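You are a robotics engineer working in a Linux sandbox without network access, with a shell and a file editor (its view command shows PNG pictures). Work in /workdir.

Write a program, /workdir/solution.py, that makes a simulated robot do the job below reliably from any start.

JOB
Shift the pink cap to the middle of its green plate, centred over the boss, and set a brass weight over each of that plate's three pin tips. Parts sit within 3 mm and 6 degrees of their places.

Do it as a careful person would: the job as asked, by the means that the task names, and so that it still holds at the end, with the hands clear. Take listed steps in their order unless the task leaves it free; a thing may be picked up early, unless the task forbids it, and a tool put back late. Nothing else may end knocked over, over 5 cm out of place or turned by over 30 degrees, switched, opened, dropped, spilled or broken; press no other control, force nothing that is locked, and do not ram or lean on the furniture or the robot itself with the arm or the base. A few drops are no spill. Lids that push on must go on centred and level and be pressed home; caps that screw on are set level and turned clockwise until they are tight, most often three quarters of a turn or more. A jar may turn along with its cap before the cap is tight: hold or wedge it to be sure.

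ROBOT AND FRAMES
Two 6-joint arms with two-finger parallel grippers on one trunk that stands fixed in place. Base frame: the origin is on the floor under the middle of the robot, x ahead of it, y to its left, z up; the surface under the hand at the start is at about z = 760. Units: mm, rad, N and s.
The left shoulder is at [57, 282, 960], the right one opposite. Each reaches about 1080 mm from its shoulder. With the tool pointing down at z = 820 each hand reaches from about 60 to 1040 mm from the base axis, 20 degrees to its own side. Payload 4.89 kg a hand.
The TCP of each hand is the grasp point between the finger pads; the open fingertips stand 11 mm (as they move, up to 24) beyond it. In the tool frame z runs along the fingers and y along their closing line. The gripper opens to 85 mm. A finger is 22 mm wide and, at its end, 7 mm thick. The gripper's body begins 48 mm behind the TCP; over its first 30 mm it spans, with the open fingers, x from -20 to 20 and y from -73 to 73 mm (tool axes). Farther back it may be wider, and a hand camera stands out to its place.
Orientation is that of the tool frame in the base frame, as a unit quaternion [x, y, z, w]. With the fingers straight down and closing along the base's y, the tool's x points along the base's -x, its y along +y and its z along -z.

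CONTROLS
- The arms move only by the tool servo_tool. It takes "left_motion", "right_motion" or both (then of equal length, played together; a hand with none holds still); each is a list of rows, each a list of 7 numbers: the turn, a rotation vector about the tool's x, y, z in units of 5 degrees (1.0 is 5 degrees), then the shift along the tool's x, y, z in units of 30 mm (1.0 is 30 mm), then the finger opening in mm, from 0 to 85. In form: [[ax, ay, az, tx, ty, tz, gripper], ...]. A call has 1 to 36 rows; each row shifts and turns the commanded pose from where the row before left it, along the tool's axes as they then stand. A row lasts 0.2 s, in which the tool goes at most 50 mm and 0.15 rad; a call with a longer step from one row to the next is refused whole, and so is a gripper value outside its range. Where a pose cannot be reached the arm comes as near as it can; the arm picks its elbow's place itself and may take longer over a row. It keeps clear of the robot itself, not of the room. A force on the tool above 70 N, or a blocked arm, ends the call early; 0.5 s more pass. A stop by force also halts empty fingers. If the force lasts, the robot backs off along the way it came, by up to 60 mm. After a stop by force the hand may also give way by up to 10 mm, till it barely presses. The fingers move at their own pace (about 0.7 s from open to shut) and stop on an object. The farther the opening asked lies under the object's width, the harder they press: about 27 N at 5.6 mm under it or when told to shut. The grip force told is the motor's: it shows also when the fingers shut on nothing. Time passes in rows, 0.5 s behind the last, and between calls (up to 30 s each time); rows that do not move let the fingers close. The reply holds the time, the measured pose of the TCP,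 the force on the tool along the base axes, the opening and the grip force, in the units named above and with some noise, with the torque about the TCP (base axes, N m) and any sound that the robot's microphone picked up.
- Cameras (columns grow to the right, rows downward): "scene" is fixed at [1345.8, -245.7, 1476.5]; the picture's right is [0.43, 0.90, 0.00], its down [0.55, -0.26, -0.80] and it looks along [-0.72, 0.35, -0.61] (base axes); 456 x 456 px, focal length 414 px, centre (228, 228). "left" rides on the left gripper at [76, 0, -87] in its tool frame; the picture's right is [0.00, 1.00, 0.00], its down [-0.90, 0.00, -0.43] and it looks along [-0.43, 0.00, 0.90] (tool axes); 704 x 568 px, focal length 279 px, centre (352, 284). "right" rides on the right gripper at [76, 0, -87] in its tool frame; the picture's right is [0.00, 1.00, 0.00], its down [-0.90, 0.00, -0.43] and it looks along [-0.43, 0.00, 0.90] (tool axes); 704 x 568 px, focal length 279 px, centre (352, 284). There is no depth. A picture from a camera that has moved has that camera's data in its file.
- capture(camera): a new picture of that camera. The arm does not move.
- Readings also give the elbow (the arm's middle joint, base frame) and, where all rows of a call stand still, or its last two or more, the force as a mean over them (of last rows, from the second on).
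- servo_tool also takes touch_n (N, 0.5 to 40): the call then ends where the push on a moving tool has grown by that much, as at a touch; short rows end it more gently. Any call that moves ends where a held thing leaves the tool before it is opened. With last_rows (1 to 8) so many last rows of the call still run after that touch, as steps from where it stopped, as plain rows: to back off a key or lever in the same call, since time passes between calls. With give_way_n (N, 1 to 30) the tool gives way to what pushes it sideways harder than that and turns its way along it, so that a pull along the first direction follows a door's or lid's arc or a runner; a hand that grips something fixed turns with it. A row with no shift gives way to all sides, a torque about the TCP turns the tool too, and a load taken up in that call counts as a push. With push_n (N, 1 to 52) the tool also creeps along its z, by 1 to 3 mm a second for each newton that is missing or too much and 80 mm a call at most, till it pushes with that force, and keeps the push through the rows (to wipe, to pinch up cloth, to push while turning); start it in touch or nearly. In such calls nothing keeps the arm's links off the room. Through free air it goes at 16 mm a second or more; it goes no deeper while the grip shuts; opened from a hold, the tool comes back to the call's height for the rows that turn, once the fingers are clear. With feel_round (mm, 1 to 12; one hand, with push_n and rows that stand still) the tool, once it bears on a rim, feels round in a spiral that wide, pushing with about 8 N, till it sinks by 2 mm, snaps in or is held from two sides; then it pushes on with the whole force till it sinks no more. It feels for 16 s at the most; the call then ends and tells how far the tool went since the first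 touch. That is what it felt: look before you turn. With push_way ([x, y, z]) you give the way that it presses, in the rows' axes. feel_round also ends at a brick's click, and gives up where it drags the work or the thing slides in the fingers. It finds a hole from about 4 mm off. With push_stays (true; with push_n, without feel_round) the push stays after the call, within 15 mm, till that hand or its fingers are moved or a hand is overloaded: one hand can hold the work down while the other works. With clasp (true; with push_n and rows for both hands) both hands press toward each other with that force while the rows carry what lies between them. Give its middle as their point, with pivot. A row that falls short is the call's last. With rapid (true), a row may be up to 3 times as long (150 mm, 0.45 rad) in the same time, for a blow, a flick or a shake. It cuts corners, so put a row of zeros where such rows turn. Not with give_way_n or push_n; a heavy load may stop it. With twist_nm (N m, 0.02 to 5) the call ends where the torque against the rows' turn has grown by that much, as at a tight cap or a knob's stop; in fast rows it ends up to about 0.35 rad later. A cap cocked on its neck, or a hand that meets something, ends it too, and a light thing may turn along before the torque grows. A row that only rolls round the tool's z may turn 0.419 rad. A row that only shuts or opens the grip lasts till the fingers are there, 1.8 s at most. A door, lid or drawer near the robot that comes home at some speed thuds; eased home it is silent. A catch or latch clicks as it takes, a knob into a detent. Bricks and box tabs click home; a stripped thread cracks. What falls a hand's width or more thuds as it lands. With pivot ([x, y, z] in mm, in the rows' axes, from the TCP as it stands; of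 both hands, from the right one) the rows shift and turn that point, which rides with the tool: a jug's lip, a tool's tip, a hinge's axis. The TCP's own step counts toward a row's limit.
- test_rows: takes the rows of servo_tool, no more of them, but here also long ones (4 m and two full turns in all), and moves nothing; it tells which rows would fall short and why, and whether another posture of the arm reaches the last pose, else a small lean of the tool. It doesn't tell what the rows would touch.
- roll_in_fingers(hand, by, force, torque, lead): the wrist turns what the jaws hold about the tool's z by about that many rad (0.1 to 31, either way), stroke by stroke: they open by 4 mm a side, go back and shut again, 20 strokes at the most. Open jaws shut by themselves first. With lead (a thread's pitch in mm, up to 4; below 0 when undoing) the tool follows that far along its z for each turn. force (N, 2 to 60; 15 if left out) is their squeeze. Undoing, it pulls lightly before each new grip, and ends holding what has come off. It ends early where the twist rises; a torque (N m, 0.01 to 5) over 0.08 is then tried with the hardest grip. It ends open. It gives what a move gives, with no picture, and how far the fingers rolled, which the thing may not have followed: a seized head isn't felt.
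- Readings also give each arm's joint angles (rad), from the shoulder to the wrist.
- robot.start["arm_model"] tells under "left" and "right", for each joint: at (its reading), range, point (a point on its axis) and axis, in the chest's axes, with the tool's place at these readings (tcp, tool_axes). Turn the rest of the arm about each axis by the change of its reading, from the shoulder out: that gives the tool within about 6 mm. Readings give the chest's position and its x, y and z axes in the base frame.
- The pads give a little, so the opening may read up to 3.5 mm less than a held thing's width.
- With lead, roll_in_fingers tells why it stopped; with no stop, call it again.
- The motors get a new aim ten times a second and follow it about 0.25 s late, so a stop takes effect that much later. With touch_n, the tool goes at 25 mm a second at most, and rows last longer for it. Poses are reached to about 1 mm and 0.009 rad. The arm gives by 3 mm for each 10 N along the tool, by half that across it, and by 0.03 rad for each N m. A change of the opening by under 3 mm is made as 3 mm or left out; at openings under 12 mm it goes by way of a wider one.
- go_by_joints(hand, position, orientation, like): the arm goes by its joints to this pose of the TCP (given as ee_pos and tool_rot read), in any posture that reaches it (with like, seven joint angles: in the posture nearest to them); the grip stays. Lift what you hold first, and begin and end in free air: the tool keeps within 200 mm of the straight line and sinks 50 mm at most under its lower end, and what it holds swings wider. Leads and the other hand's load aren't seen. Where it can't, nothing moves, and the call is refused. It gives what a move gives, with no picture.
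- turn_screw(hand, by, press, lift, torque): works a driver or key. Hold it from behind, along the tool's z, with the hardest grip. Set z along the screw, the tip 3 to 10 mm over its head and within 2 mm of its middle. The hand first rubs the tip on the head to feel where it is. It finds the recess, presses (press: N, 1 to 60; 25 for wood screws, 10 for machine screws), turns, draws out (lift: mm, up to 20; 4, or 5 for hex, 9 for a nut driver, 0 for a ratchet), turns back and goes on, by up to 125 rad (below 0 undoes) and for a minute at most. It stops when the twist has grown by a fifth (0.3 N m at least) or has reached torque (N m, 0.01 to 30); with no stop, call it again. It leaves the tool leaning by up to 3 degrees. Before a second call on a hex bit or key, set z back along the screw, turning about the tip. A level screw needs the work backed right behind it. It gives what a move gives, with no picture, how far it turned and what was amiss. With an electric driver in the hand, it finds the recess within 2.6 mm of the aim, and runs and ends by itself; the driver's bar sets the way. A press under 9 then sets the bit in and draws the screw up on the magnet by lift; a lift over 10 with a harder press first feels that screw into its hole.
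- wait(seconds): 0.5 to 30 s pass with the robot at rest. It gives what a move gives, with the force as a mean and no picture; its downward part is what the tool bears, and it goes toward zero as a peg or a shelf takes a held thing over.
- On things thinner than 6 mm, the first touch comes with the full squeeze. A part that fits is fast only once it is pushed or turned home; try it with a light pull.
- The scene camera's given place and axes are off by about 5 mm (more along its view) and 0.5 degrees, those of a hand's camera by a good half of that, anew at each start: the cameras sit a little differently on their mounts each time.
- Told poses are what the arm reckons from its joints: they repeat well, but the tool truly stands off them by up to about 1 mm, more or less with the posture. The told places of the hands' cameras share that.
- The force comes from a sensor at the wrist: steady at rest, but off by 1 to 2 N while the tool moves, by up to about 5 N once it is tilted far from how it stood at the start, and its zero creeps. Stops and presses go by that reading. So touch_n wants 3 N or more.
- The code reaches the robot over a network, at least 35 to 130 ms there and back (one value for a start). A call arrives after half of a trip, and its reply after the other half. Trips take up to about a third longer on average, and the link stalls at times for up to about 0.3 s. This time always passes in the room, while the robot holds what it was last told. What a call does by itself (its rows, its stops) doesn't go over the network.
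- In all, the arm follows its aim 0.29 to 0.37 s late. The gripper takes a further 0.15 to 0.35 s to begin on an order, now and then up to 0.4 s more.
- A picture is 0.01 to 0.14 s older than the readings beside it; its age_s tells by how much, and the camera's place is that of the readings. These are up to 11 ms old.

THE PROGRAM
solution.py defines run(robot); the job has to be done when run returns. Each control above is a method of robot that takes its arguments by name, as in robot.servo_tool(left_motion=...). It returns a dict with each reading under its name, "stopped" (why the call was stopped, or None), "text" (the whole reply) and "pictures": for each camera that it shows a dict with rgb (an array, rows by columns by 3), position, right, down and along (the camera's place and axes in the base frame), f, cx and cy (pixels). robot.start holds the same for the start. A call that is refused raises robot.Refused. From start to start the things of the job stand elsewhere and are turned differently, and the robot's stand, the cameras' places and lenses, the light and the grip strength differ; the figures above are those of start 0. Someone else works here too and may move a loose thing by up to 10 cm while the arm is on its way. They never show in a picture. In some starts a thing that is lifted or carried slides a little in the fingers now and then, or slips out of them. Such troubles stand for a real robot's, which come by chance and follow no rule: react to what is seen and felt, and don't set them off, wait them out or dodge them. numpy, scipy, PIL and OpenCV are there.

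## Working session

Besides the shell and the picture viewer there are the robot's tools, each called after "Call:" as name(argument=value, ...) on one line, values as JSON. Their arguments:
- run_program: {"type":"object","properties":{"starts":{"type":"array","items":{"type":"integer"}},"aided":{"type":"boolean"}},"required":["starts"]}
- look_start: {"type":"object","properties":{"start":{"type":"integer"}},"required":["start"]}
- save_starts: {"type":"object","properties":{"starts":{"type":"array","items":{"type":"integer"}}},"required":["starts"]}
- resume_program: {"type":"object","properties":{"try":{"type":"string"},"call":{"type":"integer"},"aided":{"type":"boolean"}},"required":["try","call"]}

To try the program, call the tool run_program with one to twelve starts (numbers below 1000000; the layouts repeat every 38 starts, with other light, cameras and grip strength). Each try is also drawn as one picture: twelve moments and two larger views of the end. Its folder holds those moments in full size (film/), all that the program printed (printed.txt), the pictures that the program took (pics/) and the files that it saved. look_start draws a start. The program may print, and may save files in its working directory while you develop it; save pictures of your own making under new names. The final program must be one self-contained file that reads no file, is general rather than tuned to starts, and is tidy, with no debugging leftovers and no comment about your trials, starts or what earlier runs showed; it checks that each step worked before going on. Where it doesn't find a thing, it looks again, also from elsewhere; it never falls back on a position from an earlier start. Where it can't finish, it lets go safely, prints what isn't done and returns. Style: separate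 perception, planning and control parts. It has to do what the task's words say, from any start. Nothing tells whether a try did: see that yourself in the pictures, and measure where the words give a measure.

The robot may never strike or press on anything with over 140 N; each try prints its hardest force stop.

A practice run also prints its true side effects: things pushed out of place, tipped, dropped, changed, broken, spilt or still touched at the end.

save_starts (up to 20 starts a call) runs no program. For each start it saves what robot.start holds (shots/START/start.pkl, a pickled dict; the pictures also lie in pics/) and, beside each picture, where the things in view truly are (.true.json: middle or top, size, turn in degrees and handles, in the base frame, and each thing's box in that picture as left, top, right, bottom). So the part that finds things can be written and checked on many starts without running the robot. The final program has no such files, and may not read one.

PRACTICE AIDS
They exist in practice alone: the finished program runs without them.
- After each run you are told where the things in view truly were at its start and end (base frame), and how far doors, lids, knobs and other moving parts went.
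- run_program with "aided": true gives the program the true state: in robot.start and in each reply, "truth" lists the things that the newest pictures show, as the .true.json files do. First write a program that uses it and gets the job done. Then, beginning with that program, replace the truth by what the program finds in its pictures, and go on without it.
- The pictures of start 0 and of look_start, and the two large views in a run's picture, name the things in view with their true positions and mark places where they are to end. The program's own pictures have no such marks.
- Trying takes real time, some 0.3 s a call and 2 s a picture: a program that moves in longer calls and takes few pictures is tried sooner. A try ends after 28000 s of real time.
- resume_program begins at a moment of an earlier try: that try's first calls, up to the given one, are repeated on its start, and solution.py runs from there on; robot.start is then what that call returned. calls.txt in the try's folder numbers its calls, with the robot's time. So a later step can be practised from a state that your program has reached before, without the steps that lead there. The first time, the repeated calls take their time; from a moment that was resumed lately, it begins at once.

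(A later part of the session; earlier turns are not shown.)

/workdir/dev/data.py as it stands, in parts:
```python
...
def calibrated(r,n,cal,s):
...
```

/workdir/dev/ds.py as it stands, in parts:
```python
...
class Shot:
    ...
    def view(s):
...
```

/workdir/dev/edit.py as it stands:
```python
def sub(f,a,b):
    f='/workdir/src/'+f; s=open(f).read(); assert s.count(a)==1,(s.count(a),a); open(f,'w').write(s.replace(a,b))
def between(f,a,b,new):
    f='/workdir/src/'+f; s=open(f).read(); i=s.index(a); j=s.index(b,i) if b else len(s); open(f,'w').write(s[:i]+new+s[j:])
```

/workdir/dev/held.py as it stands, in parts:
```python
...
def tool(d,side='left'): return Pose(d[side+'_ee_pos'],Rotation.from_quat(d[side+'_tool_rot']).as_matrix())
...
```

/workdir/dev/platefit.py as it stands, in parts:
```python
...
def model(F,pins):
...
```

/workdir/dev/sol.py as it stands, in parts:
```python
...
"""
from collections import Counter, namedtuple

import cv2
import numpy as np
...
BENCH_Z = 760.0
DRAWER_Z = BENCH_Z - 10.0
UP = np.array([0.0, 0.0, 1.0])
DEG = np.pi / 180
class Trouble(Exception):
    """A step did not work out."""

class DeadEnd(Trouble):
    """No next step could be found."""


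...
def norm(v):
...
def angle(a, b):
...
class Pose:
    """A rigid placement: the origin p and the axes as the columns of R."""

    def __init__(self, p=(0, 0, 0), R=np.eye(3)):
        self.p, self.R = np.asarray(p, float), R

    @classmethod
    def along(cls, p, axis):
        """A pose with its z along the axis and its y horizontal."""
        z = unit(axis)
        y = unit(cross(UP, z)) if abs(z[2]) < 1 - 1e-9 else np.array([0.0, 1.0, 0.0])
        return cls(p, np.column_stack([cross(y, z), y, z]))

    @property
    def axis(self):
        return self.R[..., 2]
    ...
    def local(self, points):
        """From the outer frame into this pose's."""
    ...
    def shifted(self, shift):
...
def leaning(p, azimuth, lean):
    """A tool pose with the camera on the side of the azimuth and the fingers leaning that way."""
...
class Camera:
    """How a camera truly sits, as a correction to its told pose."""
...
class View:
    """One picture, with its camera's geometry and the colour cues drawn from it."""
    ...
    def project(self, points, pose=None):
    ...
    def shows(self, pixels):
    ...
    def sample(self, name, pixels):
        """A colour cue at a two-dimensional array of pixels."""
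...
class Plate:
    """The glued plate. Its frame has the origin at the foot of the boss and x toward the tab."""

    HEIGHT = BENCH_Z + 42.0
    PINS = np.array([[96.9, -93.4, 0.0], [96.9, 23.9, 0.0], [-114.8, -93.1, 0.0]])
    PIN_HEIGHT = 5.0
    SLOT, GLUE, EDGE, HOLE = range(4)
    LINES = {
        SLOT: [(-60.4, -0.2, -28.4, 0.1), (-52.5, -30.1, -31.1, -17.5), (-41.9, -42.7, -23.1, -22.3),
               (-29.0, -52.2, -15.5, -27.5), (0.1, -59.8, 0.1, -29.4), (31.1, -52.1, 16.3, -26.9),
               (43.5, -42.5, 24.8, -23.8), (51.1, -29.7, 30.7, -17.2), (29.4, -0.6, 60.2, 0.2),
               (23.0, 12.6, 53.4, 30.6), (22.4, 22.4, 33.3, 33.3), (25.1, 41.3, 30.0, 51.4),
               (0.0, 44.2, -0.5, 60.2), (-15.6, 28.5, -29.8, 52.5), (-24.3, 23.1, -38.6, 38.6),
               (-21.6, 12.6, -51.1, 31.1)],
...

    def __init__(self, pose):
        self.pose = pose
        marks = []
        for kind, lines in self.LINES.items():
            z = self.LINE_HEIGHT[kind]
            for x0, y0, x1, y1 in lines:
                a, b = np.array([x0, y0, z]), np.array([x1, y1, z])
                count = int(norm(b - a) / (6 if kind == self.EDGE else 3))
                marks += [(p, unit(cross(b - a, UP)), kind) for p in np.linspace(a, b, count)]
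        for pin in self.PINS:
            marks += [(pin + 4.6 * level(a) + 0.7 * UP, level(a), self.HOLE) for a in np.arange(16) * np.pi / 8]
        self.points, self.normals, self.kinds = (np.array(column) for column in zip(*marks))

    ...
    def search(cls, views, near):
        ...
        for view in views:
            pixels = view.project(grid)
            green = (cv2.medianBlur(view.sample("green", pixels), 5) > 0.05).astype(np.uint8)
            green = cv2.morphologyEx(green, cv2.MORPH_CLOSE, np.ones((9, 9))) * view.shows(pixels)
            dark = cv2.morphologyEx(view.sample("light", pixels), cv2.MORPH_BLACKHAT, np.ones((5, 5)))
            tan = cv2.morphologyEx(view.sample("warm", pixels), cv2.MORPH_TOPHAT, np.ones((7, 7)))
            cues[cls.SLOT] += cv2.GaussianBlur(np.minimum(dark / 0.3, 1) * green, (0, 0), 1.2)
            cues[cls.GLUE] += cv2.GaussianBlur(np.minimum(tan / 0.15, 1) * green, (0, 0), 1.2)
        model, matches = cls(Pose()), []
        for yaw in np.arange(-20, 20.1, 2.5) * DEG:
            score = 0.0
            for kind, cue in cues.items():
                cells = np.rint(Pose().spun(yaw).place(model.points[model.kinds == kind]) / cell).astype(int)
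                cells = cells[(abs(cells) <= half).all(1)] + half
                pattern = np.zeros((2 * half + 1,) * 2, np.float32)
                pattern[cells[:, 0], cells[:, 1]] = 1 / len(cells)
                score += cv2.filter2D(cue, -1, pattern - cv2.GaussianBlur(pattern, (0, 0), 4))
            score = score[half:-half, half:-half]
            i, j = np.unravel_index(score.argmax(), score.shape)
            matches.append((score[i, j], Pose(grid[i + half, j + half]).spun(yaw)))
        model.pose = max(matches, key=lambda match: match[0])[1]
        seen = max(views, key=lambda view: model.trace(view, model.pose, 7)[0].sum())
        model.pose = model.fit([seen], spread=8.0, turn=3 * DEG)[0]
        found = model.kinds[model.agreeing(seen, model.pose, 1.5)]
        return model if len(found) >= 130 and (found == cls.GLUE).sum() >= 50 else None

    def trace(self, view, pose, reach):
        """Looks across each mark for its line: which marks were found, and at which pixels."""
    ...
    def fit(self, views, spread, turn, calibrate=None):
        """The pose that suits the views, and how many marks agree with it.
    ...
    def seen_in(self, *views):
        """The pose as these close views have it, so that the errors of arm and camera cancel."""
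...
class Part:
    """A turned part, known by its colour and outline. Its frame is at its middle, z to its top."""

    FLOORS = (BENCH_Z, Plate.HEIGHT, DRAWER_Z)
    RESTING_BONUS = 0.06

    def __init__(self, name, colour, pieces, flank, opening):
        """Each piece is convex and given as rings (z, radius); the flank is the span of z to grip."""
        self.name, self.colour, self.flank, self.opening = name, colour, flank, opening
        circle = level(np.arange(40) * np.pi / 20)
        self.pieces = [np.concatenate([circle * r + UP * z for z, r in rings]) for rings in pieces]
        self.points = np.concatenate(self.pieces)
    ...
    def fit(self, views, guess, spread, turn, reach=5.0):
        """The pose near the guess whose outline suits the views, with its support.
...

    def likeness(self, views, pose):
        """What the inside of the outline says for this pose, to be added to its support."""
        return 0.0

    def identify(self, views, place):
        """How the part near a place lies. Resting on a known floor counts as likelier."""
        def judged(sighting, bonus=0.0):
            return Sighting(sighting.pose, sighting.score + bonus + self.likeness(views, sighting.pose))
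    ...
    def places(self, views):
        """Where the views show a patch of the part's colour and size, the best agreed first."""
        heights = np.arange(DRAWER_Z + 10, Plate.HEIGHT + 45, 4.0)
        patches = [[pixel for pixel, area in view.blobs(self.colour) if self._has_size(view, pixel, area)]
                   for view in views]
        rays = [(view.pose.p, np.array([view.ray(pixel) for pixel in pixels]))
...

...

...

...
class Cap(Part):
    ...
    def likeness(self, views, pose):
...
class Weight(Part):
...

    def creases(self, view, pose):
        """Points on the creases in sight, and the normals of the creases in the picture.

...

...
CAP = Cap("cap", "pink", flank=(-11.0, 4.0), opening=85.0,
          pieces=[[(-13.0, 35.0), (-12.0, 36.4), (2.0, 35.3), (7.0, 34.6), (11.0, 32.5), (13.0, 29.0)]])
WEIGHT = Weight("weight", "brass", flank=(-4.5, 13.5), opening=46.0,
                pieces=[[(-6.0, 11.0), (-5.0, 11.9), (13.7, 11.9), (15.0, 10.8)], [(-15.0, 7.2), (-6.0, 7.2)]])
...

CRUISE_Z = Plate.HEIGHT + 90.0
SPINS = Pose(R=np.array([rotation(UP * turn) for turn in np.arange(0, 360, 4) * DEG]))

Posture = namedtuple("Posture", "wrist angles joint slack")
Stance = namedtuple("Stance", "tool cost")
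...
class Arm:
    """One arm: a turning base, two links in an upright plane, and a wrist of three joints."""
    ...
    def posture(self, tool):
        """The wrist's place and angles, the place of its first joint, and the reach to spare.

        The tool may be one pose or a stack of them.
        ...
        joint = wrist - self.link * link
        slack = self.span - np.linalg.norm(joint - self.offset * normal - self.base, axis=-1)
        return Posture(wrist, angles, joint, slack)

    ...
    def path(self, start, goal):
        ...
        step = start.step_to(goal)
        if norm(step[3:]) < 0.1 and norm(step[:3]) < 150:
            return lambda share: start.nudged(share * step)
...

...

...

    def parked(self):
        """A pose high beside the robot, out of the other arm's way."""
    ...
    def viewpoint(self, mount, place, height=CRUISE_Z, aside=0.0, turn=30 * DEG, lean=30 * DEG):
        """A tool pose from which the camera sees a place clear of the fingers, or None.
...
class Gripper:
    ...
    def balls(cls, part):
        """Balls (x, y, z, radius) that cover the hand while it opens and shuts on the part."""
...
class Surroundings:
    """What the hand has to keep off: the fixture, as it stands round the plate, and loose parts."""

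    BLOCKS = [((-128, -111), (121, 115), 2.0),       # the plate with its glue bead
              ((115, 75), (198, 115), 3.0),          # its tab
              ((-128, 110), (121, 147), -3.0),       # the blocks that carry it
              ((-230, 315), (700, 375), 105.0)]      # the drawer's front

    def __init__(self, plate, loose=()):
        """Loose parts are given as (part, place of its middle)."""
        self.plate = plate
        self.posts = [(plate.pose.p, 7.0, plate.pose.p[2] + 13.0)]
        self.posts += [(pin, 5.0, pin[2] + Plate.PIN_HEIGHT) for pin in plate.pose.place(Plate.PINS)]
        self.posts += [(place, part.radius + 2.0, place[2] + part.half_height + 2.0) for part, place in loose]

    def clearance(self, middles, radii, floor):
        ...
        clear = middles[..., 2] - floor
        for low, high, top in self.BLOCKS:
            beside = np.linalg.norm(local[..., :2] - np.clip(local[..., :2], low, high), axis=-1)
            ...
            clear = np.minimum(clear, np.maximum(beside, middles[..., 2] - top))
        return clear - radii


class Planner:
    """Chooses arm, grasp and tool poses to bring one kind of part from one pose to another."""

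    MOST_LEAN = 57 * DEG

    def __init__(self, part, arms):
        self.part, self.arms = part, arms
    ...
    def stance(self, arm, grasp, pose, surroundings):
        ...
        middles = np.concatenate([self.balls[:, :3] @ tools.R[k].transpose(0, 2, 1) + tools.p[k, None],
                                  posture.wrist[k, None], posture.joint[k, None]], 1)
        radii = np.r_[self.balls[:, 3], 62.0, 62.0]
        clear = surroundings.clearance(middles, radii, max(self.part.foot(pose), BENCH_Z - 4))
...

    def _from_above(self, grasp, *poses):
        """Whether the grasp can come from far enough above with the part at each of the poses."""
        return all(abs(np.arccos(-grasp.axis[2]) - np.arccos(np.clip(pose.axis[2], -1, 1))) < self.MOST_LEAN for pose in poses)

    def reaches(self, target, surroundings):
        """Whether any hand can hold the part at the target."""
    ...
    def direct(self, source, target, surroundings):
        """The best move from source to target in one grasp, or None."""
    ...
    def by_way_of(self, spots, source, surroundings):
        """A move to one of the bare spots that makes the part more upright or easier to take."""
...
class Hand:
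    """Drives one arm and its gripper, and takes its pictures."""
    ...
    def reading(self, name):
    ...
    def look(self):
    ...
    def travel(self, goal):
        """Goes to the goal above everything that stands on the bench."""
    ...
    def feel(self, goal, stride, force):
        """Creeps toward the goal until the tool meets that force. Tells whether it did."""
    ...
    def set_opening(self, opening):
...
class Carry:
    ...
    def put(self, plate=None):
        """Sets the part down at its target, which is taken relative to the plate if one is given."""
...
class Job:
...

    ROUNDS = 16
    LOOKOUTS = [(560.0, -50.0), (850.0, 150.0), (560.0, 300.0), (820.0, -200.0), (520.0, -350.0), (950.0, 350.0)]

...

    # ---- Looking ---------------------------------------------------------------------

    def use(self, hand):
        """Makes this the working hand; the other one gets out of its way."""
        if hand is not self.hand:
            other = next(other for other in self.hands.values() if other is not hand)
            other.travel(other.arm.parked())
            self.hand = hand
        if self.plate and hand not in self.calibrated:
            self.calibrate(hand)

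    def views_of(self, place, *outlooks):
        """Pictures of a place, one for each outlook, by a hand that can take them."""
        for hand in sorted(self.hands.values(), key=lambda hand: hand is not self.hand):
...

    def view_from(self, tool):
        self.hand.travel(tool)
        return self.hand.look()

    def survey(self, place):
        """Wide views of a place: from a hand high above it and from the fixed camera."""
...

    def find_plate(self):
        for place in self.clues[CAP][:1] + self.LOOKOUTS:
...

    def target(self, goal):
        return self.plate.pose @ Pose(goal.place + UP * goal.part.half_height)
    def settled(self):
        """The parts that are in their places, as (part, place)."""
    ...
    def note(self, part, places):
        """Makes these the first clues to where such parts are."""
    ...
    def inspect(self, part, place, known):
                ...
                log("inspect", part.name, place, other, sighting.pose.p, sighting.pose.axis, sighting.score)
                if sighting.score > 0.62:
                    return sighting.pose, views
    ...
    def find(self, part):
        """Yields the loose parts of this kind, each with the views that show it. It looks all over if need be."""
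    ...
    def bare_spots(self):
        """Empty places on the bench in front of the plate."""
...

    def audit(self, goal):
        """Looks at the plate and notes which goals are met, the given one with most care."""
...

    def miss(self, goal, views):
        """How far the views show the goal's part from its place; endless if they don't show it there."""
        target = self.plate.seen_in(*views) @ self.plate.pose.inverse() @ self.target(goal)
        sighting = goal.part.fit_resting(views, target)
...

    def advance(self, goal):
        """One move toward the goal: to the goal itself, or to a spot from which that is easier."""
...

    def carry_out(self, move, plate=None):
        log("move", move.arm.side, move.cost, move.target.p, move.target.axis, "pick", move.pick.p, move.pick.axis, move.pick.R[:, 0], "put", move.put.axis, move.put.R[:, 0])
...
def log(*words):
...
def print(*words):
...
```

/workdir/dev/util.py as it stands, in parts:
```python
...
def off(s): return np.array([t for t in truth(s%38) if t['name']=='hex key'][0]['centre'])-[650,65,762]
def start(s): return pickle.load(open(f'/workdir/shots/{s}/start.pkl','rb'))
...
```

View /tmp/a.png

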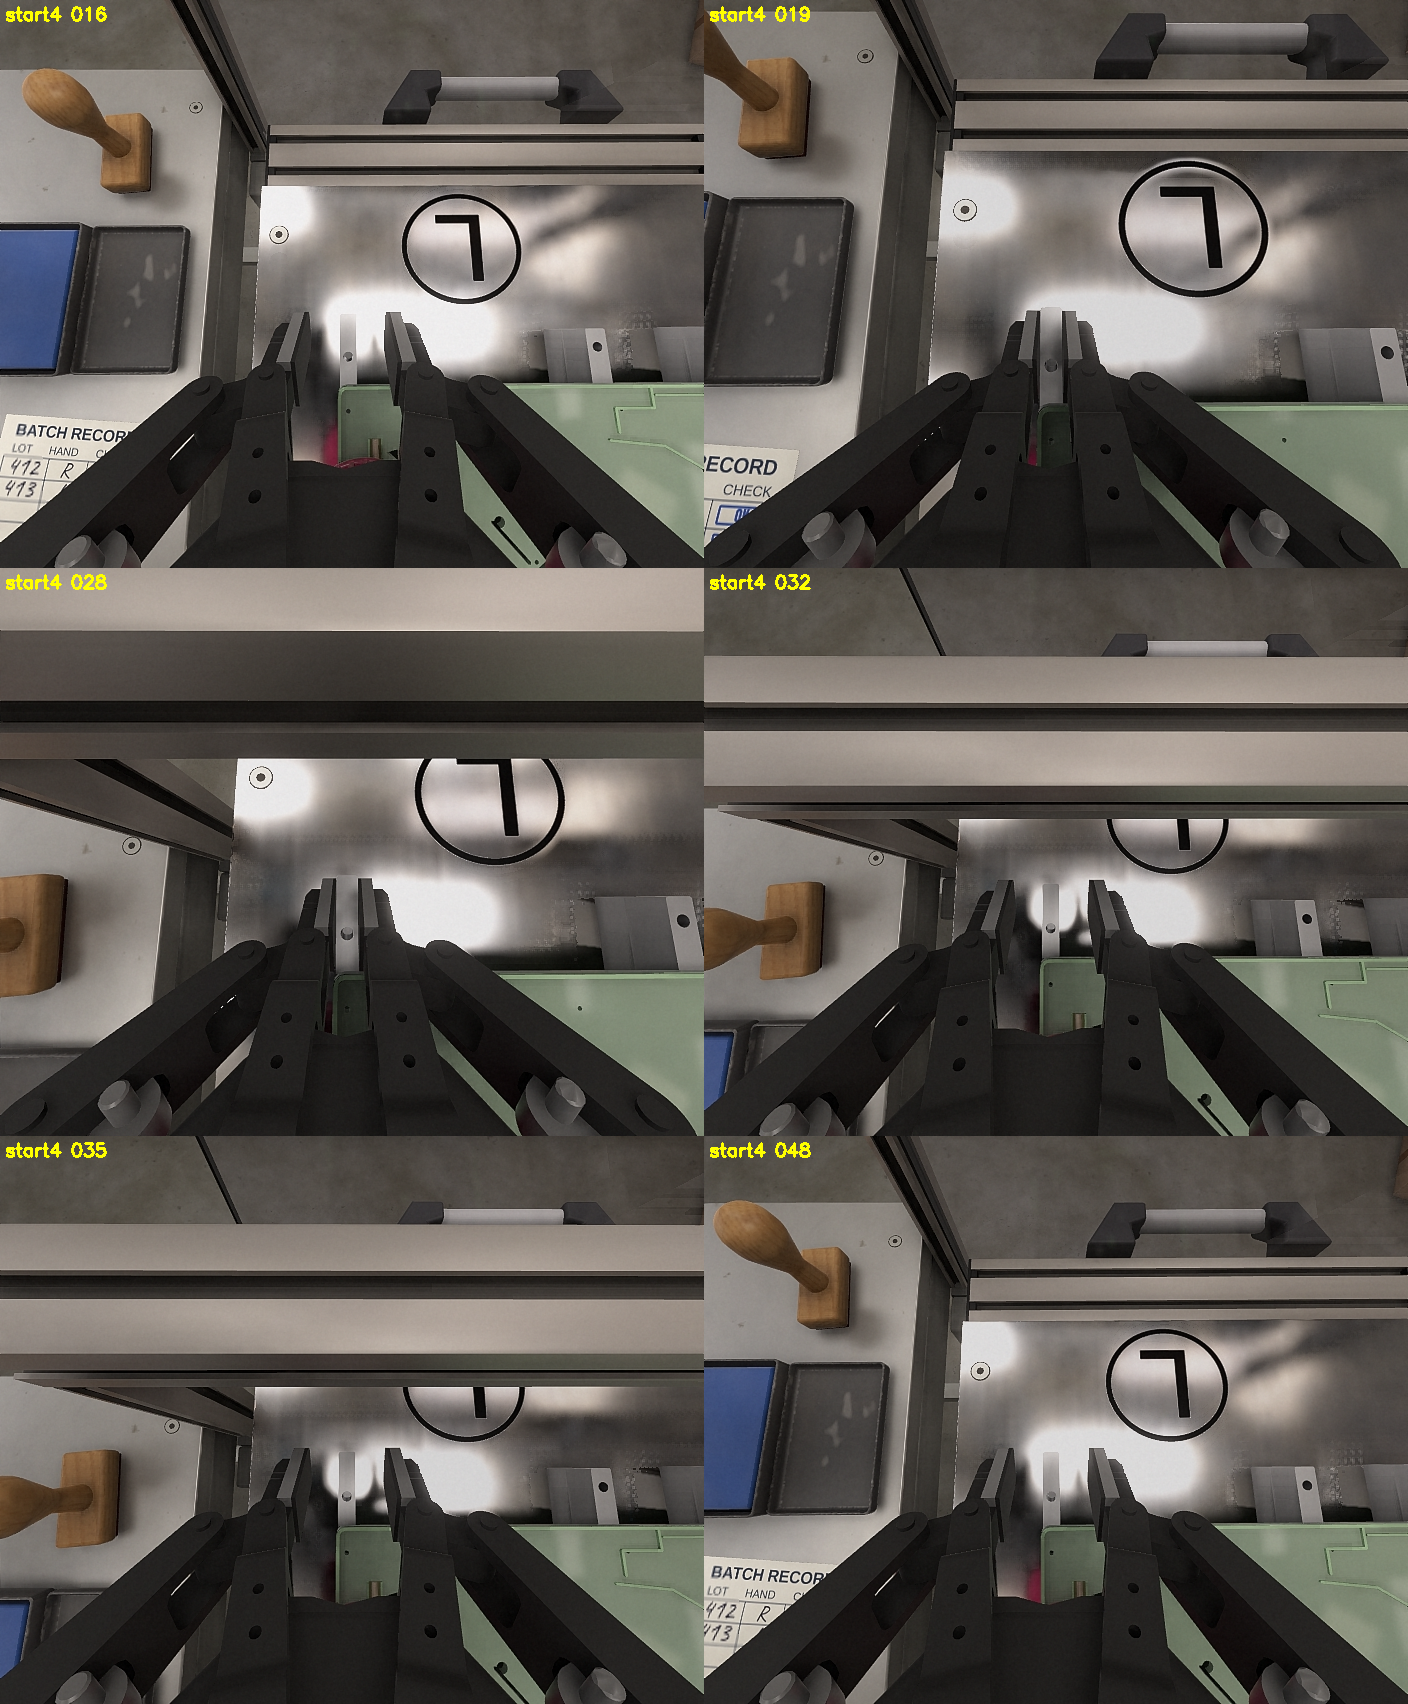

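```bash
cd /workdir/dev; cp -r ../src src_v2; python - <<'E'
from edit import *
sub('a_head.py','DRAWER_Z = BENCH_Z - 10.0\n','')
f='b_perception.py'
sub(f,'FLOORS = (BENCH_Z, Plate.HEIGHT, DRAWER_Z)','FLOORS = (BENCH_Z, Plate.HEIGHT)')
sub(f,'np.arange(DRAWER_Z + 10, Plate.HEIGHT + 45, 4.0)','np.arange(BENCH_Z, Plate.HEIGHT + 45, 4.0)')
sub(f,'''    """The glued plate. Its frame has the origin at the foot of the boss and x toward the tab."""
''','''    """The glued plate. Its frame has the origin at the foot of the boss and x toward the tab.

    It rides on a drawer that runs along its y; pull tells how far that is out.
    """
''')
sub(f,'''    def __init__(self, pose):
        self.pose = pose
        marks = []''','''    def __init__(self, pose, pull=0.0):
        self.pose, self.pull = pose, pull
        marks = []''')
sub(f,'''    @classmethod
    def search(cls, views, near):''','''    def pulled(self, pull):
        """The plate as it stands with the drawer so far out."""
        return Plate(self.pose @ Pose((0.0, pull - self.pull, 0.0)), pull)

    @classmethod
    def search(cls, views, near):''')
sub(f,'''    def creases(self, view, pose):''','''    def likeness(self, views, pose):
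        """Wood has nearly the hue of brass, but is paler."""
        inside = pose.place(self.points[None] * 0.5)
        richest = max(np.percentile(view.sample(self.colour, view.project(inside)), 75) for view in views)
        return float(np.clip(richest - 0.25, -0.2, 0.0))

    def creases(self, view, pose):''')
f='c_planning.py'
sub(f,'''CRUISE_Z = Plate.HEIGHT + 90.0
''','''CRUISE_Z = Plate.HEIGHT + 90.0
DRAWER_PULLS = (0.0, 80.0, 160.0)
''')
sub(f,'Posture = namedtuple("Posture", "wrist angles joint slack")','Posture = namedtuple("Posture", "wrist angles joint forearm slack")')
sub(f,'''"""The wrist's place and angles, the place of its first joint, and the reach to spare.
''','''"""The wrist's place and angles, its first joint, the forearm's end, and the reach to spare.
''')
sub(f,'''        slack = self.span - np.linalg.norm(joint - self.offset * normal - self.base, axis=-1)
        return Posture(wrist, angles, joint, slack)''','''        forearm = joint - self.offset * normal
        return Posture(wrist, angles, joint, forearm, self.span - np.linalg.norm(forearm - self.base, axis=-1))''')
sub(f,'norm(step[:3]) < 150','norm(step[:3]) < 200')
between(f,'    BLOCKS = [','    def __init__(self, plate, loose=()):','''    BLOCKS = [((-128, -111), (121, 115), 2.0),       # the plate with its glue bead
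              ((115, 75), (198, 115), 3.0),          # its tab
              ((-128, 110), (121, 157), -3.0)]       # the blocks that carry it
    GUARD = ((-230, 322), (1000, 375), 102.0)        # the fixed rail over the shut drawer's front

''')
sub(f,'''        self.plate = plate
        self.posts = [''','''        self.plate = plate
        low, high, top = self.GUARD
        self.guard = (np.subtract(low, (0, plate.pull)), np.subtract(high, (0, plate.pull)), top)
        self.posts = [''')
sub(f,'for low, high, top in self.BLOCKS:','for low, high, top in self.BLOCKS + [self.guard]:')
sub(f,'''        return clear - radii

''','''        return clear - radii

    def off_the_guard(self, tool):
        """The tool pose, moved aside if the fingers would come near the guard rail."""
        low, _, top = self.guard
        _, y, z = self.plate.pose.local(tool.p)
        return tool.shifted(self.plate.pose.R[:, 1] * min(low[1] - 65 - y, 0.0)) if z < top + 50 else tool

''')
sub(f,'''                                  posture.wrist[k, None], posture.joint[k, None]], 1)
        radii = np.r_[self.balls[:, 3], 62.0, 62.0]''','''                                  posture.wrist[k, None], posture.joint[k, None], posture.forearm[k, None]], 1)
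        radii = np.r_[self.balls[:, 3], 62.0, 62.0, 55.0]''')
sub(f,'''        return all(abs(np.arccos(-grasp.axis[2]) - np.arccos(np.clip(pose.axis[2], -1, 1))) < self.MOST_LEAN for pose in poses)''','''        return all(abs(angle(grasp.axis, -UP) - angle(pose.axis, UP)) < self.MOST_LEAN for pose in poses)''')
f='d_control.py'
s=open('/workdir/src/'+f).read().rstrip('\n')+'''


class Drawer:
    """Slides the drawer by the block that sticks out from under the plate's near corner."""

    GRASP = leaning((-120.7, 133.2, 5.7), 90 * DEG, 35 * DEG)
    BLOCK_WIDTH, OPENING, MOST_FORCE = 10.0, 36.0, 30.0

    @classmethod
    def slide(cls, hand, plate, pull):
        """Brings the drawer so far out, or presses it home if the pull is zero, and lets go."""
        grasp = plate.pose @ cls.GRASP
        hand.opening = cls.OPENING
        hand.travel(grasp.shifted(UP * 45))
        try:
            if hand.feel(grasp, stride=5.0, force=8.0):
                raise Trouble("the fingers met something on their way down to the drawer")
            hand.set_opening(0.0)
            if abs(hand.reading("opening") - cls.BLOCK_WIDTH) > 3:
                raise Trouble("the fingers did not shut on the drawer's block")
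            hand.feel(plate.pulled(pull or -2.0).pose @ cls.GRASP, stride=4.0, force=cls.MOST_FORCE)
            log("drawer", pull, hand.pose.p - grasp.p, hand.readings["stopped"], hand.reading("contact_force"))
        finally:
            hand.set_opening(cls.OPENING)
            hand.move(hand.aim.shifted(UP * 40), stride=12.0)


'''
open('/workdir/src/'+f,'w').write(s)
f='e_job.py'
between(f,'    ROUNDS = 16','    # ---- Looking','''    ROUNDS = 45
    LOOKOUTS = [(560.0, -50.0), (850.0, 150.0), (560.0, 300.0), (820.0, -200.0), (520.0, -350.0), (950.0, 350.0)]

    def __init__(self, robot):
        self.robot = robot
        self.hands = {side: Hand(robot, side) for side in ("left", "right")}
        self.cameras = {"scene": Camera(), **{side: hand.camera for side, hand in self.hands.items()}}
        self.hand, self.calibrated, self.plate = None, set(), None
        self.planners = {part: Planner(part, []) for part in (CAP, WEIGHT)}
        views = [View(picture, self.cameras[name]) for name, picture in robot.start["pictures"].items()]
        self.clues = {part: part.places(views) for part in (CAP, WEIGHT)}
        self.open_goals, self.unchecked = list(GOALS), None
        self.attempts, self.dead_ends = Counter(), Counter()

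    def do(self):
        for place in self.clues[CAP][:1] + 2 * self.LOOKOUTS:
            with reporting():
                self.find_plate(place)
                break
        for _ in range(self.ROUNDS if self.plate else 0):
            goals = [goal for goal in self.open_goals if self.dead_ends[goal] < 2]
            with reporting():
                if self.unchecked:
                    self.audit()
                elif not goals:
                    return
                elif not self.advance(goals[0]):
                    self.dead_ends[goals[0]] += 1

    def finish(self):
        """Shuts the drawer, takes the hands clear and tells what is left undone."""
        if self.plate:
            with reporting():
                self.set_drawer(0.0)
        for hand in self.hands.values():
            with reporting():
                hand.travel(hand.arm.parked())
        undone = [goal.name for goal in self.open_goals]
        undone += [f"checking {self.unchecked.name}"] if self.unchecked else []
        undone += ["shutting the drawer"] if self.plate and self.plate.pull else []
        print(f"Not done: {'; '.join(undone)}." if undone else "Done: the cap and the three weights are in place.")

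''')
between(f,'    def use(self, hand):','    def views_of','''    def use(self, hand):
        """Makes this the working hand; the other one gets out of its way."""
        if hand is not self.hand:
            other = next(other for other in self.hands.values() if other is not hand)
            other.travel(other.arm.parked())
            self.hand = hand
        if self.plate and hand not in self.calibrated:
            self.calibrate(self.plate, spread=1.0, turn=0.2 * DEG)
            self.calibrated.add(hand)

''')
sub(f,'''        self.hand.travel(tool)
        return self.hand.look()''','''        self.hand.travel(Surroundings(self.plate).off_the_guard(tool) if self.plate else tool)
        return self.hand.look()''')
between(f,'    def find_plate(self):','    def target(self, goal):','''    def find_plate(self, place):
        """Finds the glued plate round about a place, and takes its exact pose."""
        rough = Plate.search(self.survey(place)[:1], place)
        if rough is None:
            raise Trouble("the glued plate is not to be seen from here")
        pose = self.calibrate(Plate(Pose(np.r_[rough.pose.p[:2], Plate.HEIGHT], rough.pose.R)), 8.0, 3 * DEG)
        if pose is None:
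            raise Trouble("the plate does not look the same from all sides")
        self.plate, self.calibrated = Plate(pose), {self.hand}

    def calibrate(self, plate, spread, turn):
        """Finds how the working hand's camera sits, from views of the plate at several turns and leans.

        Gives the plate's pose as these views have it, or None if they don't agree.
        """
        hand = self.hand
        tools = [hand.arm.viewpoint(hand.mount, plate.pose.p, turn=aside * DEG, lean=lean * DEG)
                 for aside, lean in ((30, 50), (30, 15), (100, 10), (165, -15))]
        views = [self.view_from(tool) for tool in tools if tool]
        if views:
            pose, agreeing = plate.fit(views, spread, turn, calibrate=hand.camera)
            log("calibrated", hand.side, len(views), pose.p, agreeing, hand.camera.correction.p)
            if agreeing >= 80 * len(views):
                return pose
        hand.camera.correction = Pose()
        return None

    def follow_drawer(self):
        """Looks how far the drawer is out."""
        place = self.plate.pulled(DRAWER_PULLS[1]).pose.p
        seen = Plate.search(self.survey(place)[:1], place)
        if seen is None:
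            raise Trouble("the glued plate is not to be seen")
        pull = self.plate.pull + self.plate.pose.local(seen.pose.p)[1]
        log("drawer seen", pull, self.plate.pose.local(seen.pose.p))
        self.plate = self.plate.pulled(pull if pull > 3.0 else 0.0)

''')
sub(f,'sighting.score > 0.62','sighting.score > 0.66')
between(f,'    def audit(self, goal):','    def miss(self','''    def audit(self):
        """Looks at the plate and notes which goals are met, the newest one with most care."""
        self.set_drawer(0.0)
        newest = self.unchecked
        place = (self.target(newest).p + self.plate.pose.p) / 2
        views = self.views_of(place, dict(aside=110.0, height=910.0), dict(aside=-110.0, height=910.0))
        met = []
        for goal in (goal for goal in GOALS if goal not in self.open_goals):
            target = self.target(goal).p
            tolerance = 1.8 if goal is newest and goal.part is CAP and self.attempts[goal] < 3 else 2.8
            if self.miss(goal, views) <= tolerance or self.miss(goal, self.views_of(
                    target, dict(aside=70.0), dict(aside=-70.0, lean=15 * DEG))) <= tolerance:
                met.append(goal)
            else:
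                self.note(goal.part, [target])
        self.open_goals, self.unchecked = [goal for goal in GOALS if goal not in met], None

''')
between(f,'    def advance(self, goal):','    def carry_out','''    def set_drawer(self, pull):
        """Slides the drawer until the plate is seen to stand so far out."""
        for _ in range(3):
            if abs(self.plate.pull - pull) <= (8.0 if pull else 0.0):
                return
            self.use(self.hands["left"])
            with reporting():
                Drawer.slide(self.hand, self.plate, pull)
            self.follow_drawer()
        raise Trouble("the drawer does not slide")

    def pull_for(self, goal):
        """The least pull of the drawer that brings the goal within reach, or None."""
        for pull in DRAWER_PULLS:
            plate = self.plate.pulled(pull)
            shift = plate.pose.p - self.plate.pose.p
            surroundings = Surroundings(plate, [(part, place + shift) for part, place in self.settled()])
            if self.planners[goal.part].reaches(self.target(goal).shifted(shift), surroundings):
                return pull
        return None

    def advance(self, goal):
        """One move to the goal, or to a spot from which that is easier. Tells whether there was one."""
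        part, planner = goal.part, self.planners[goal.part]
        planner.arms = sorted((hand.arm for hand in self.hands.values()), key=lambda arm: arm is not self.hand.arm)
        pull = self.pull_for(goal)
        if pull is None:
            print(f"No hand reaches far enough to set {goal.name}.")
            return False
        self.set_drawer(pull)
        for source, views in self.find(part):
            surroundings = self.surroundings(part, source, views)
            move = planner.direct(source, self.target(goal), surroundings)
            if move:
                self.carry_out(move, self.plate)
                self.open_goals.remove(goal)
                self.attempts[goal] += 1
                self.unchecked = goal
                return True
            move = planner.by_way_of(self.bare_spots(), source, surroundings)
            if move:
                self.carry_out(move)
                self.note(part, [move.target.p])
                return True
        print(f"There is no {part.name} that can be taken.")
        return False

''')
f='a_head.py'
between(f,'class DeadEnd','# =====','''@contextmanager
def reporting():
    """Tells of a step that does not work out, and goes on after it."""
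    try:
        yield
    except Trouble as trouble:
        print(f"Trouble: {trouble}.")


''')
sub(f,'from collections import Counter, namedtuple\n','from collections import Counter, namedtuple\nfrom contextlib import contextmanager\n')
E
sh build.sh; python t9.py 2 8 13 15 0 1; cd ..; cat dev/sol.py dev/hook.py > solution.py
```

```text
[2354, 2648]
2 [  0. -50.   0.] [872.0, 162.0, 817.0] 1
   cap left 5.3 [0. 0. 1.] (-40, 15) (-28, 15) [-5.09  0.    9.35] [ 2.21 -1.17 10.35] slack 25 1.2
   weight left 4.3 [0. 0. 1.] (-64, 50) (-28, 50) [-5.45  0.   19.5 ] [-10.1    5.37  16.71] slack 13 0.5
   weight left 2.1 [0. 0. 1.] (-72, 40) (-20, 40) [-4.89  0.   20.05] [-8.59  3.13 18.51] slack 26 0.3
   weight left 0.8 [0. 0. 1.] (-68, 0) (-44, 0) [ 0.    0.   17.11] [ 0.    0.   17.11] slack 44 0.5
8 [   0. -150.    0.] [861.0, 49.0, 816.0] 2
   cap left 6.7 [0. 0. 1.] (-48, 25) (-44, 25) [-6.52  0.    9.56] [ 1.34 -1.3  11.42] slack 26 1.1
   weight right 9.9 [0. 0. 1.] (76, 55) (32, 55) [-3.69 -0.   24.19] [-15.01  -9.38  16.89] slack 2 0.5
   weight left 4.2 [0. 0. 1.] (-80, 50) (-28, 50) [-5.45  0.   19.5 ] [-10.1    5.37  16.71] slack 18 0.5
   weight left 1.4 [0. 0. 1.] (-72, 15) (-48, 15) [-3.16  0.   20.95] [-1.58  1.76 21.06] slack 63 0.5
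13 [   0. -100.    0.] [789.0, -37.0, 771.0] 172
   cap left 2.3 [0. 1. 0.] (-40, 45) (-90, -45) [-6.47  0.   10.21] [  0.   -11.8    2.64] slack 236 0.9
   cap left 7.4 [0. 0. 1.] (-90, 55) (-144, -35) [5.99 0.   9.86] [-0.61 -0.44 11.52] slack 26 0.6
   weight left 7.2 [0. 0. 1.] (-72, 55) (-32, 55) [-5.69  0.   22.19] [-12.65   7.9   17.38] slack 3 0.5
   weight left 2.4 [0. 0. 1.] (-56, 45) (-24, 45) [-5.18  0.   19.79] [-9.44  4.2  17.66] slack 25 0.3
   weight left 0.9 [0. 0. 1.] (-72, 0) (-48, 0) [ 2.    0.   17.11] [-1.34  1.49 17.11] slack 25 0.4
15 [   0. -100.    0.] [756.0, 116.0, 773.0] 165
   cap left 2.2 [0. 1. 0.] (-44, 35) (-90, -55) [-6.01  0.   10.6 ] [  0.   -12.13   1.16] slack 207 0.9
   cap left 7.4 [0. 0. 1.] (-90, 55) (-144, -35) [5.99 0.   9.86] [-0.61 -0.44 11.52] slack 26 0.6
   weight left 7.2 [0. 0. 1.] (-76, 55) (-32, 55) [-5.69  0.   22.19] [-12.65   7.9   17.38] slack 3 0.5
   weight left 2.0 [0. 0. 1.] (-76, 45) (-24, 45) [-5.18  0.   19.79] [-9.44  4.2  17.66] slack 25 0.3
   weight left 0.9 [0. 0. 1.] (-72, 0) (-48, 0) [ 2.    0.   17.11] [-1.34  1.49 17.11] slack 25 0.4
0 [0. 0. 0.] [881.0, 155.0, 817.0] 1
   cap left 5.3 [0. 0. 1.] (-40, 15) (-32, 15) [-5.09  0.    9.35] [ 2.12 -1.32 10.35] slack 35 1.2
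   weight left 2.9 [0. 0. 1.] (-52, 50) (-28, 50) [-5.45  0.   19.5 ] [-10.1    5.37  16.71] slack 27 0.4
   weight left 1.9 [0. 0. 1.] (-88, 40) (-24, 40) [-4.89  0.   20.05] [-8.35  3.72 18.51] slack 33 0.3
   weight left 0.8 [0. 0. 1.] (-60, 0) (-40, 0) [ 0.    0.   17.11] [ 0.    0.   17.11] slack 62 0.4
1 [-100.   50.    0.] [789.0, 224.0, 817.0] 0
   cap left 3.7 [0. 0. 1.] (-60, 0) (-32, 0) [0.   0.   9.23] [0.   0.   9.23] slack 86 2.0
   weight left 1.4 [0. 0. 1.] (-64, 15) (-36, 15) [-3.16  0.   20.95] [-1.91  1.39 21.06] slack 31 0.4
   weight left 1.4 [0. 0. 1.] (-56, 15) (-28, 15) [-1.16  0.   20.95] [-3.79  2.02 20.54] slack 56 0.5
   weight left 0.8 [0. 0. 1.] (-60, 0) (-40, 0) [ 0.    0.   17.11] [ 0.    0.   17.11] slack 173 0.6
```

```bash
cd /workdir/dev; python - <<'E'
from edit import *
f='e_job.py'
between(f,'    def survey(self, place):','    def calibrate(self','''    def overview(self, place):
        return self.views_of(np.r_[place[:2], BENCH_Z], dict(height=1000.0))

    def survey(self, place):
        """Wide views of a place: from a hand high above it and from the fixed camera."""
        views = self.overview(place)
        return views + [View(self.robot.capture(camera="scene")["pictures"]["scene"], self.cameras["scene"])]

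    def sight_plate(self, place):
        """The rough pose of the glued plate, if it is round about a place."""
        for view in self.overview(place):
            plate = Plate.search(view, place)
            if plate:
                return Pose(np.r_[plate.pose.p[:2], Plate.HEIGHT], plate.pose.R)
        raise Trouble("the glued plate is not to be seen from here")

    def find_plate(self, place):
        pose = self.calibrate(Plate(self.sight_plate(place)), spread=8.0, turn=3 * DEG)
        if pose is None:
            raise Trouble("the plate does not look the same from all sides")
        self.plate, self.calibrated = Plate(pose), {self.hand}

''')
between(f,'    def follow_drawer(self):','    def target(self','')
between(f,'    def set_drawer(self, pull):','    def pull_for','''    def set_drawer(self, pull):
        """Slides the drawer until the plate is seen to stand so far out."""
        slides = 0
        while abs(self.plate.pull - pull) > (8.0 if pull else 0.0):
            slides += 1
            if slides > 3:
                raise Trouble("the drawer does not slide")
            self.use(self.hands["left"])
            with reporting():
                self.plate = self.plate.pulled(Drawer.slide(self.hand, self.plate, pull))
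            seen = self.plate.pull + self.plate.pose.local(self.sight_plate(self.plate.pose.p).p)[1]
            log("drawer seen", self.plate.pull, seen)
            self.plate = self.plate.pulled(seen if seen > 3.0 else 0.0)

''')
sub(f,'''        target = self.plate.seen_in(*views) @''','''        if not views:
            return np.inf
        target = self.plate.seen_in(*views) @''')
f='d_control.py'
sub(f,'''"""Brings the drawer so far out, or presses it home if the pull is zero, and lets go."""''','''"""Brings the drawer so far out, or home if the pull is zero. Gives the pull that the hand felt."""''')
sub(f,'''hand.reading("contact_force"))
        finally:''','''hand.reading("contact_force"))
            return plate.pull + (hand.pose.p - grasp.p) @ plate.pose.R[:, 1]
        finally:''')
f='b_perception.py'
between(f,'    def search(cls, views, near):','        model, matches = cls','''    def search(cls, view, near):
        """The best match for slots and glue bead within 300 mm of a place, or None."""
        cell, span, half = 1.5, 290, 84
        steps = np.arange(-span, span + 1) * cell
        grid = np.stack(np.meshgrid(near[0] + steps, near[1] + steps, [cls.HEIGHT], indexing="ij"), -1)[:, :, 0]
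        pixels = view.project(grid)
        green = (cv2.medianBlur(view.sample("green", pixels), 5) > 0.05).astype(np.uint8)
        green = cv2.morphologyEx(green, cv2.MORPH_CLOSE, np.ones((9, 9))) * view.shows(pixels)
        dark = cv2.morphologyEx(view.sample("light", pixels), cv2.MORPH_BLACKHAT, np.ones((5, 5)))
        tan = cv2.morphologyEx(view.sample("warm", pixels), cv2.MORPH_TOPHAT, np.ones((7, 7)))
        cues = {cls.SLOT: cv2.GaussianBlur(np.minimum(dark / 0.3, 1) * green, (0, 0), 1.2),
                cls.GLUE: cv2.GaussianBlur(np.minimum(tan / 0.15, 1) * green, (0, 0), 1.2)}
''')
sub(f,'''        seen = max(views, key=lambda view: model.trace(view, model.pose, 7)[0].sum())
        model.pose = model.fit([seen], spread=8.0, turn=3 * DEG)[0]
        found = model.kinds[model.agreeing(seen, model.pose, 1.5)]''','''        model.pose = model.fit([view], spread=8.0, turn=3 * DEG)[0]
        found = model.kinds[model.agreeing(view, model.pose, 1.5)]''')
E
sh build.sh; cd ..; cat dev/sol.py dev/hook.py > solution.py; python -c "import solution"
```

```text
(no output)
```

Call:
run_program(starts=[118,138])

```text
start 118: the program ran to its end; ended at 251 s after 98 calls; force stops 0; side effects: none; picture: runs/015_start118/film.png
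truly, at the start (base frame, mm): pink cap middle [921.0, 164.0, 817.0], turned 55.0 degrees; brass weight middle [690.0, -122.0, 775.0], turned -71.0 degrees; brass weight middle [634.0, -124.0, 775.0], turned -59.0 degrees; brass weight middle [584.0, -67.0, 775.0], turned -69.0 degrees; sponge middle [710.0, -420.0, 776.0]; ink pad middle [715.0, 295.0, 768.0], turned -90.0 degrees; batch card middle [715.0, 135.0, 760.0], its own corners [[658.0, 65.0, 760.0], [762.0, 57.0, 760.0], [773.0, 205.0, 760.0], [668.0, 212.0, 760.0]], 100% lying open; rubber stamp middle [735.0, 410.0, 799.0], turned -85.0 degrees; sample cup middle [760.0, -610.0, 793.0], turned -90.0 degrees; hex key middle [700.0, -35.0, 762.0], turned -65.0 degrees; blank left-hand green plate middle [923.0, -211.0, 767.0], turned -88.0 degrees
truly, at the end (base frame, mm): pink cap middle [1031.0, 124.0, 815.0], turned 55.0 degrees; brass weight middle [1127.0, 31.0, 817.0], turned -107.0 degrees; brass weight middle [917.0, 30.0, 817.0], turned -37.0 degrees; brass weight middle [584.0, -67.0, 775.0], turned -69.0 degrees
truly, parts that move: short fixture drawer slides from 0 (shut) to 420 (open) mm: 0 at the start, 0 to 157.3 on the way, 0 at the end
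No hand reaches far enough to set a weight over the pin of the far side.
No hand reaches far enough to set a weight over the pin of the far side.
Not done: a weight over the pin of the far side.

start 138: the program ran to its end; ended at 269 s after 119 calls; force stops 0; side effects: none; picture: runs/015_start138/film.png
truly, at the start (base frame, mm): pink cap middle [910.0, 254.0, 816.0], turned 123.0 degrees; brass weight middle [675.0, -45.0, 775.0], turned 155.0 degrees; brass weight middle [614.0, -154.0, 775.0], turned 55.0 degrees; brass weight middle [602.0, -21.0, 775.0], turned -87.0 degrees; ink pad middle [715.0, 395.0, 768.0], turned -90.0 degrees; sponge middle [710.0, -320.0, 776.0]; batch card middle [715.0, 235.0, 760.0], its own corners [[658.0, 165.0, 760.0], [762.0, 157.0, 760.0], [773.0, 305.0, 760.0], [668.0, 312.0, 760.0]], 100% lying open; hex key middle [700.0, 65.0, 762.0], turned -65.0 degrees
truly, at the end (base frame, mm): pink cap middle [1032.0, 224.0, 815.0], turned 135.0 degrees; brass weight middle [1128.0, 130.0, 817.0], turned -121.0 degrees; brass weight middle [1128.0, 248.0, 817.0], turned -168.0 degrees; brass weight middle [917.0, 131.0, 817.0], turned -69.0 degrees
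truly, parts that move: short fixture drawer slides from 0 (shut) to 420 (open) mm: 0 at the start, 0 to 77.7 on the way, 0 at the end; bench scale tare button slides from 0 (shut) to 2 (open) mm: -0 at the start, -0 to -0 on the way, -0 at the end
Done: the cap and the three weights are in place.
```

```bash
cd /workdir/dev; cat ../runs/015_start118/log.txt | cut -c1-200; cat > t21.py <<'E'
from util import *
P=Planner(WEIGHT,[])
for s in (4,24):
  st=start(s); P.arms=[Arm(st,h) for h in ('left','right')]
  for gi in (1,2):
    for pull in (0,20,40,60,80,100,120,140,160):
        pl=Plate(Pose(np.array([981.5,224.5,802])+off(s))).pulled(pull)
        S=Surroundings(pl,[(g.part,pl.pose.place(g.place+UP*g.part.half_height)) for g in GOALS[:gi]])
        tg=pl.pose@Pose(GOALS[gi].place+UP*15); m=P.direct(Pose((650,-100,775)),tg,S)
        print(s,gi,pull,m and (round(m.cost,1),m.put.axis,round(m.arm.posture(m.put).slack),m.arm.posture(m.put).forearm))
E
python t21.py
```

```text
calibrated left 3 [1033.17  122.4   802.23] 797 [ 0.61 -0.94 -2.75]
inspect cap [923.33 166.5  808.  ] [921.3  162.27 816.  ] [922.23 162.49 816.13] [-0. -0.  1.] 0.88
move left 7.68 [1033.17  122.4   815.23] [-0.  0.  1.] pick [921.59 162.88 827.64] [ 0.49 -0.3  -0.82] [ 0.69 -0.43  0.57] put [ 0.48 -0.31 -0.82] [ 0.69 -0.44  0.57]
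pick cap [0.01 1.   0.65] held [-8.23 -0.14  8.9 ] planned [-5.56  0.85 10.17] 73.3 42.4
slid [ 0.15  0.03 -0.08] 1.13
put cap True [-0.48  0.48 -0.07] slack 29.02
audit the cap over the boss [-0.4   0.4  -0.24] 0.76
drawer 160.0 [ -1.41 156.75  -0.23] None [-11.2, -6.9, -0.7]
drawer seen 156.73 156.36
inspect weight [ 690.01 -119.86  776.  ] [ 689.72 -123.77  780.  ] [ 690.38 -123.68  775.24] [-0. -0.  1.] 0.93
move left 10.53 [1130.46  184.74  817.23] [-0.  0.  1.] pick [ 673.75 -131.08  794.91] [ 0.75  0.33 -0.57] [-0.52 -0.23 -0.82] put [ 0.81 -0.12 -0.57] [-0.57  0.08 -0.82]
pick weight [2.44 1.35 0.01] held [ 5.86 -1.26 25.41] planned [ 7.28 -0.24 23.91] 23.8 42.4
slid [ 1.1   1.03 -0.06] 0.0
put weight True [ 1.32 -0.17  4.03] slack 3.8
round False [2.48 0.91 1.84]
slid [ 0.43 -0.18  0.12] 0.0
put weight True [ 1.81 -0.35  3.5 ] slack 3.96
round True [ 1.74 -0.31  2.02]
drawer 0.0 [  -2.8  -157.21    0.27] None [-3.7, -0.6, -4.2]
drawer seen -0.87 -0.04
audit the cap over the boss [-0.46  0.37 -0.19] 0.83
audit a weight over the far corner pin [-0.86 -0.09  0.11] 0.86
No hand reaches far enough to set a weight over the pin of the far side.
No hand reaches far enough to set a weight over the pin of the far side.
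inspect weight [ 635.06 -121.21  776.  ] [ 633.85 -125.1   780.  ] [ 634.39 -125.1   775.31] [-0. -0.  1.] 0.94
move left 1.5 [917.78  30.02 817.23] [-0.  0.  1.] pick [ 633.36 -122.98  796.36] [ 0.11 -0.23 -0.97] [ 0.42 -0.87  0.26] put [ 0.19 -0.18 -0.97] [ 0.69 -0.68  0.26]
pick weight [ 0.83  0.79 -0.01] held [-5.54 -0.27 22.13] planned [-2.83  1.09 21.04] 24.2 43.1
slid [-0.13  0.09 -1.25] 0.0
put weight True [0.92 0.66 1.16] slack 38.55
audit the cap over the boss [-0.52  0.17 -0.11] 0.82
audit a weight over the far corner pin [-0.81 -0.49  0.11] 0.69
audit a weight over the near corner pin [-0.68 -0.49  0.17] 0.76
Not done: a weight over the pin of the far side.
4 1 0 None
4 1 20 None
4 1 40 None
4 1 60 None
4 1 80 None
4 1 100 None
4 1 120 None
4 1 140 None
4 1 160 (np.float64(9.4), array([ 0.81, -0.11, -0.57]), 2, array([869.61, 358.79, 894.2 ]))
4 2 0 None
4 2 20 None
4 2 40 None
4 2 60 None
4 2 80 None
4 2 100 None
4 2 120 None
4 2 140 (np.float64(9.8), array([ 0.79,  0.23, -0.57]), 4, array([868.54, 366.08, 893.71]))
4 2 160 None
24 1 0 None
24 1 20 None
24 1 40 None
24 1 60 (np.float64(8.4), array([ 0.75, -0.33, -0.57]), 2, array([872.56, 413.01, 894.9 ]))
24 1 80 (np.float64(6.8), array([ 0.77, -0.28, -0.57]), 5, array([868.6 , 418.16, 893.02]))
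24 1 100 (np.float64(6.3), array([ 0.77, -0.28, -0.57]), 9, array([865.19, 436.75, 893.27]))
24 1 120 (np.float64(5.5), array([ 0.74, -0.21, -0.64]), 5, array([870.17, 437.88, 914.19]))
24 1 140 (np.float64(5.1), array([ 0.74, -0.21, -0.64]), 8, array([866.89, 456.26, 914.43]))
24 1 160 (np.float64(4.8), array([ 0.74, -0.21, -0.64]), 10, array([863.62, 474.55, 914.7 ]))
24 2 0 (np.float64(5.5), array([ 0.74, -0.21, -0.64]), 5, array([870.61, 435.39, 914.16]))
24 2 20 (np.float64(5.1), array([ 0.74, -0.21, -0.64]), 8, array([867.33, 453.78, 914.4 ]))
24 2 40 (np.float64(4.8), array([ 0.74, -0.21, -0.64]), 10, array([864.06, 472.09, 914.66]))
24 2 60 (np.float64(5.2), array([ 0.69, -0.15, -0.71]), 5, array([869.85, 474.95, 936.51]))
24 2 80 (np.float64(7.5), array([ 0.74,  0.21, -0.64]), 4, array([871.72, 408.09, 914.52]))
24 2 100 (np.float64(7.8), array([ 0.77,  0.28, -0.57]), 4, array([869.72, 410.18, 893.17]))
24 2 120 (np.float64(7.4), array([ 0.77,  0.28, -0.57]), 7, array([866.95, 428.8 , 892.93]))
24 2 140 (np.float64(6.6), array([ 0.72,  0.26, -0.64]), 3, array([871.98, 452.31, 914.28]))
24 2 160 (np.float64(7.6), array([ 0.75,  0.33, -0.57]), 5, array([867.98, 453.09, 893.36]))
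```

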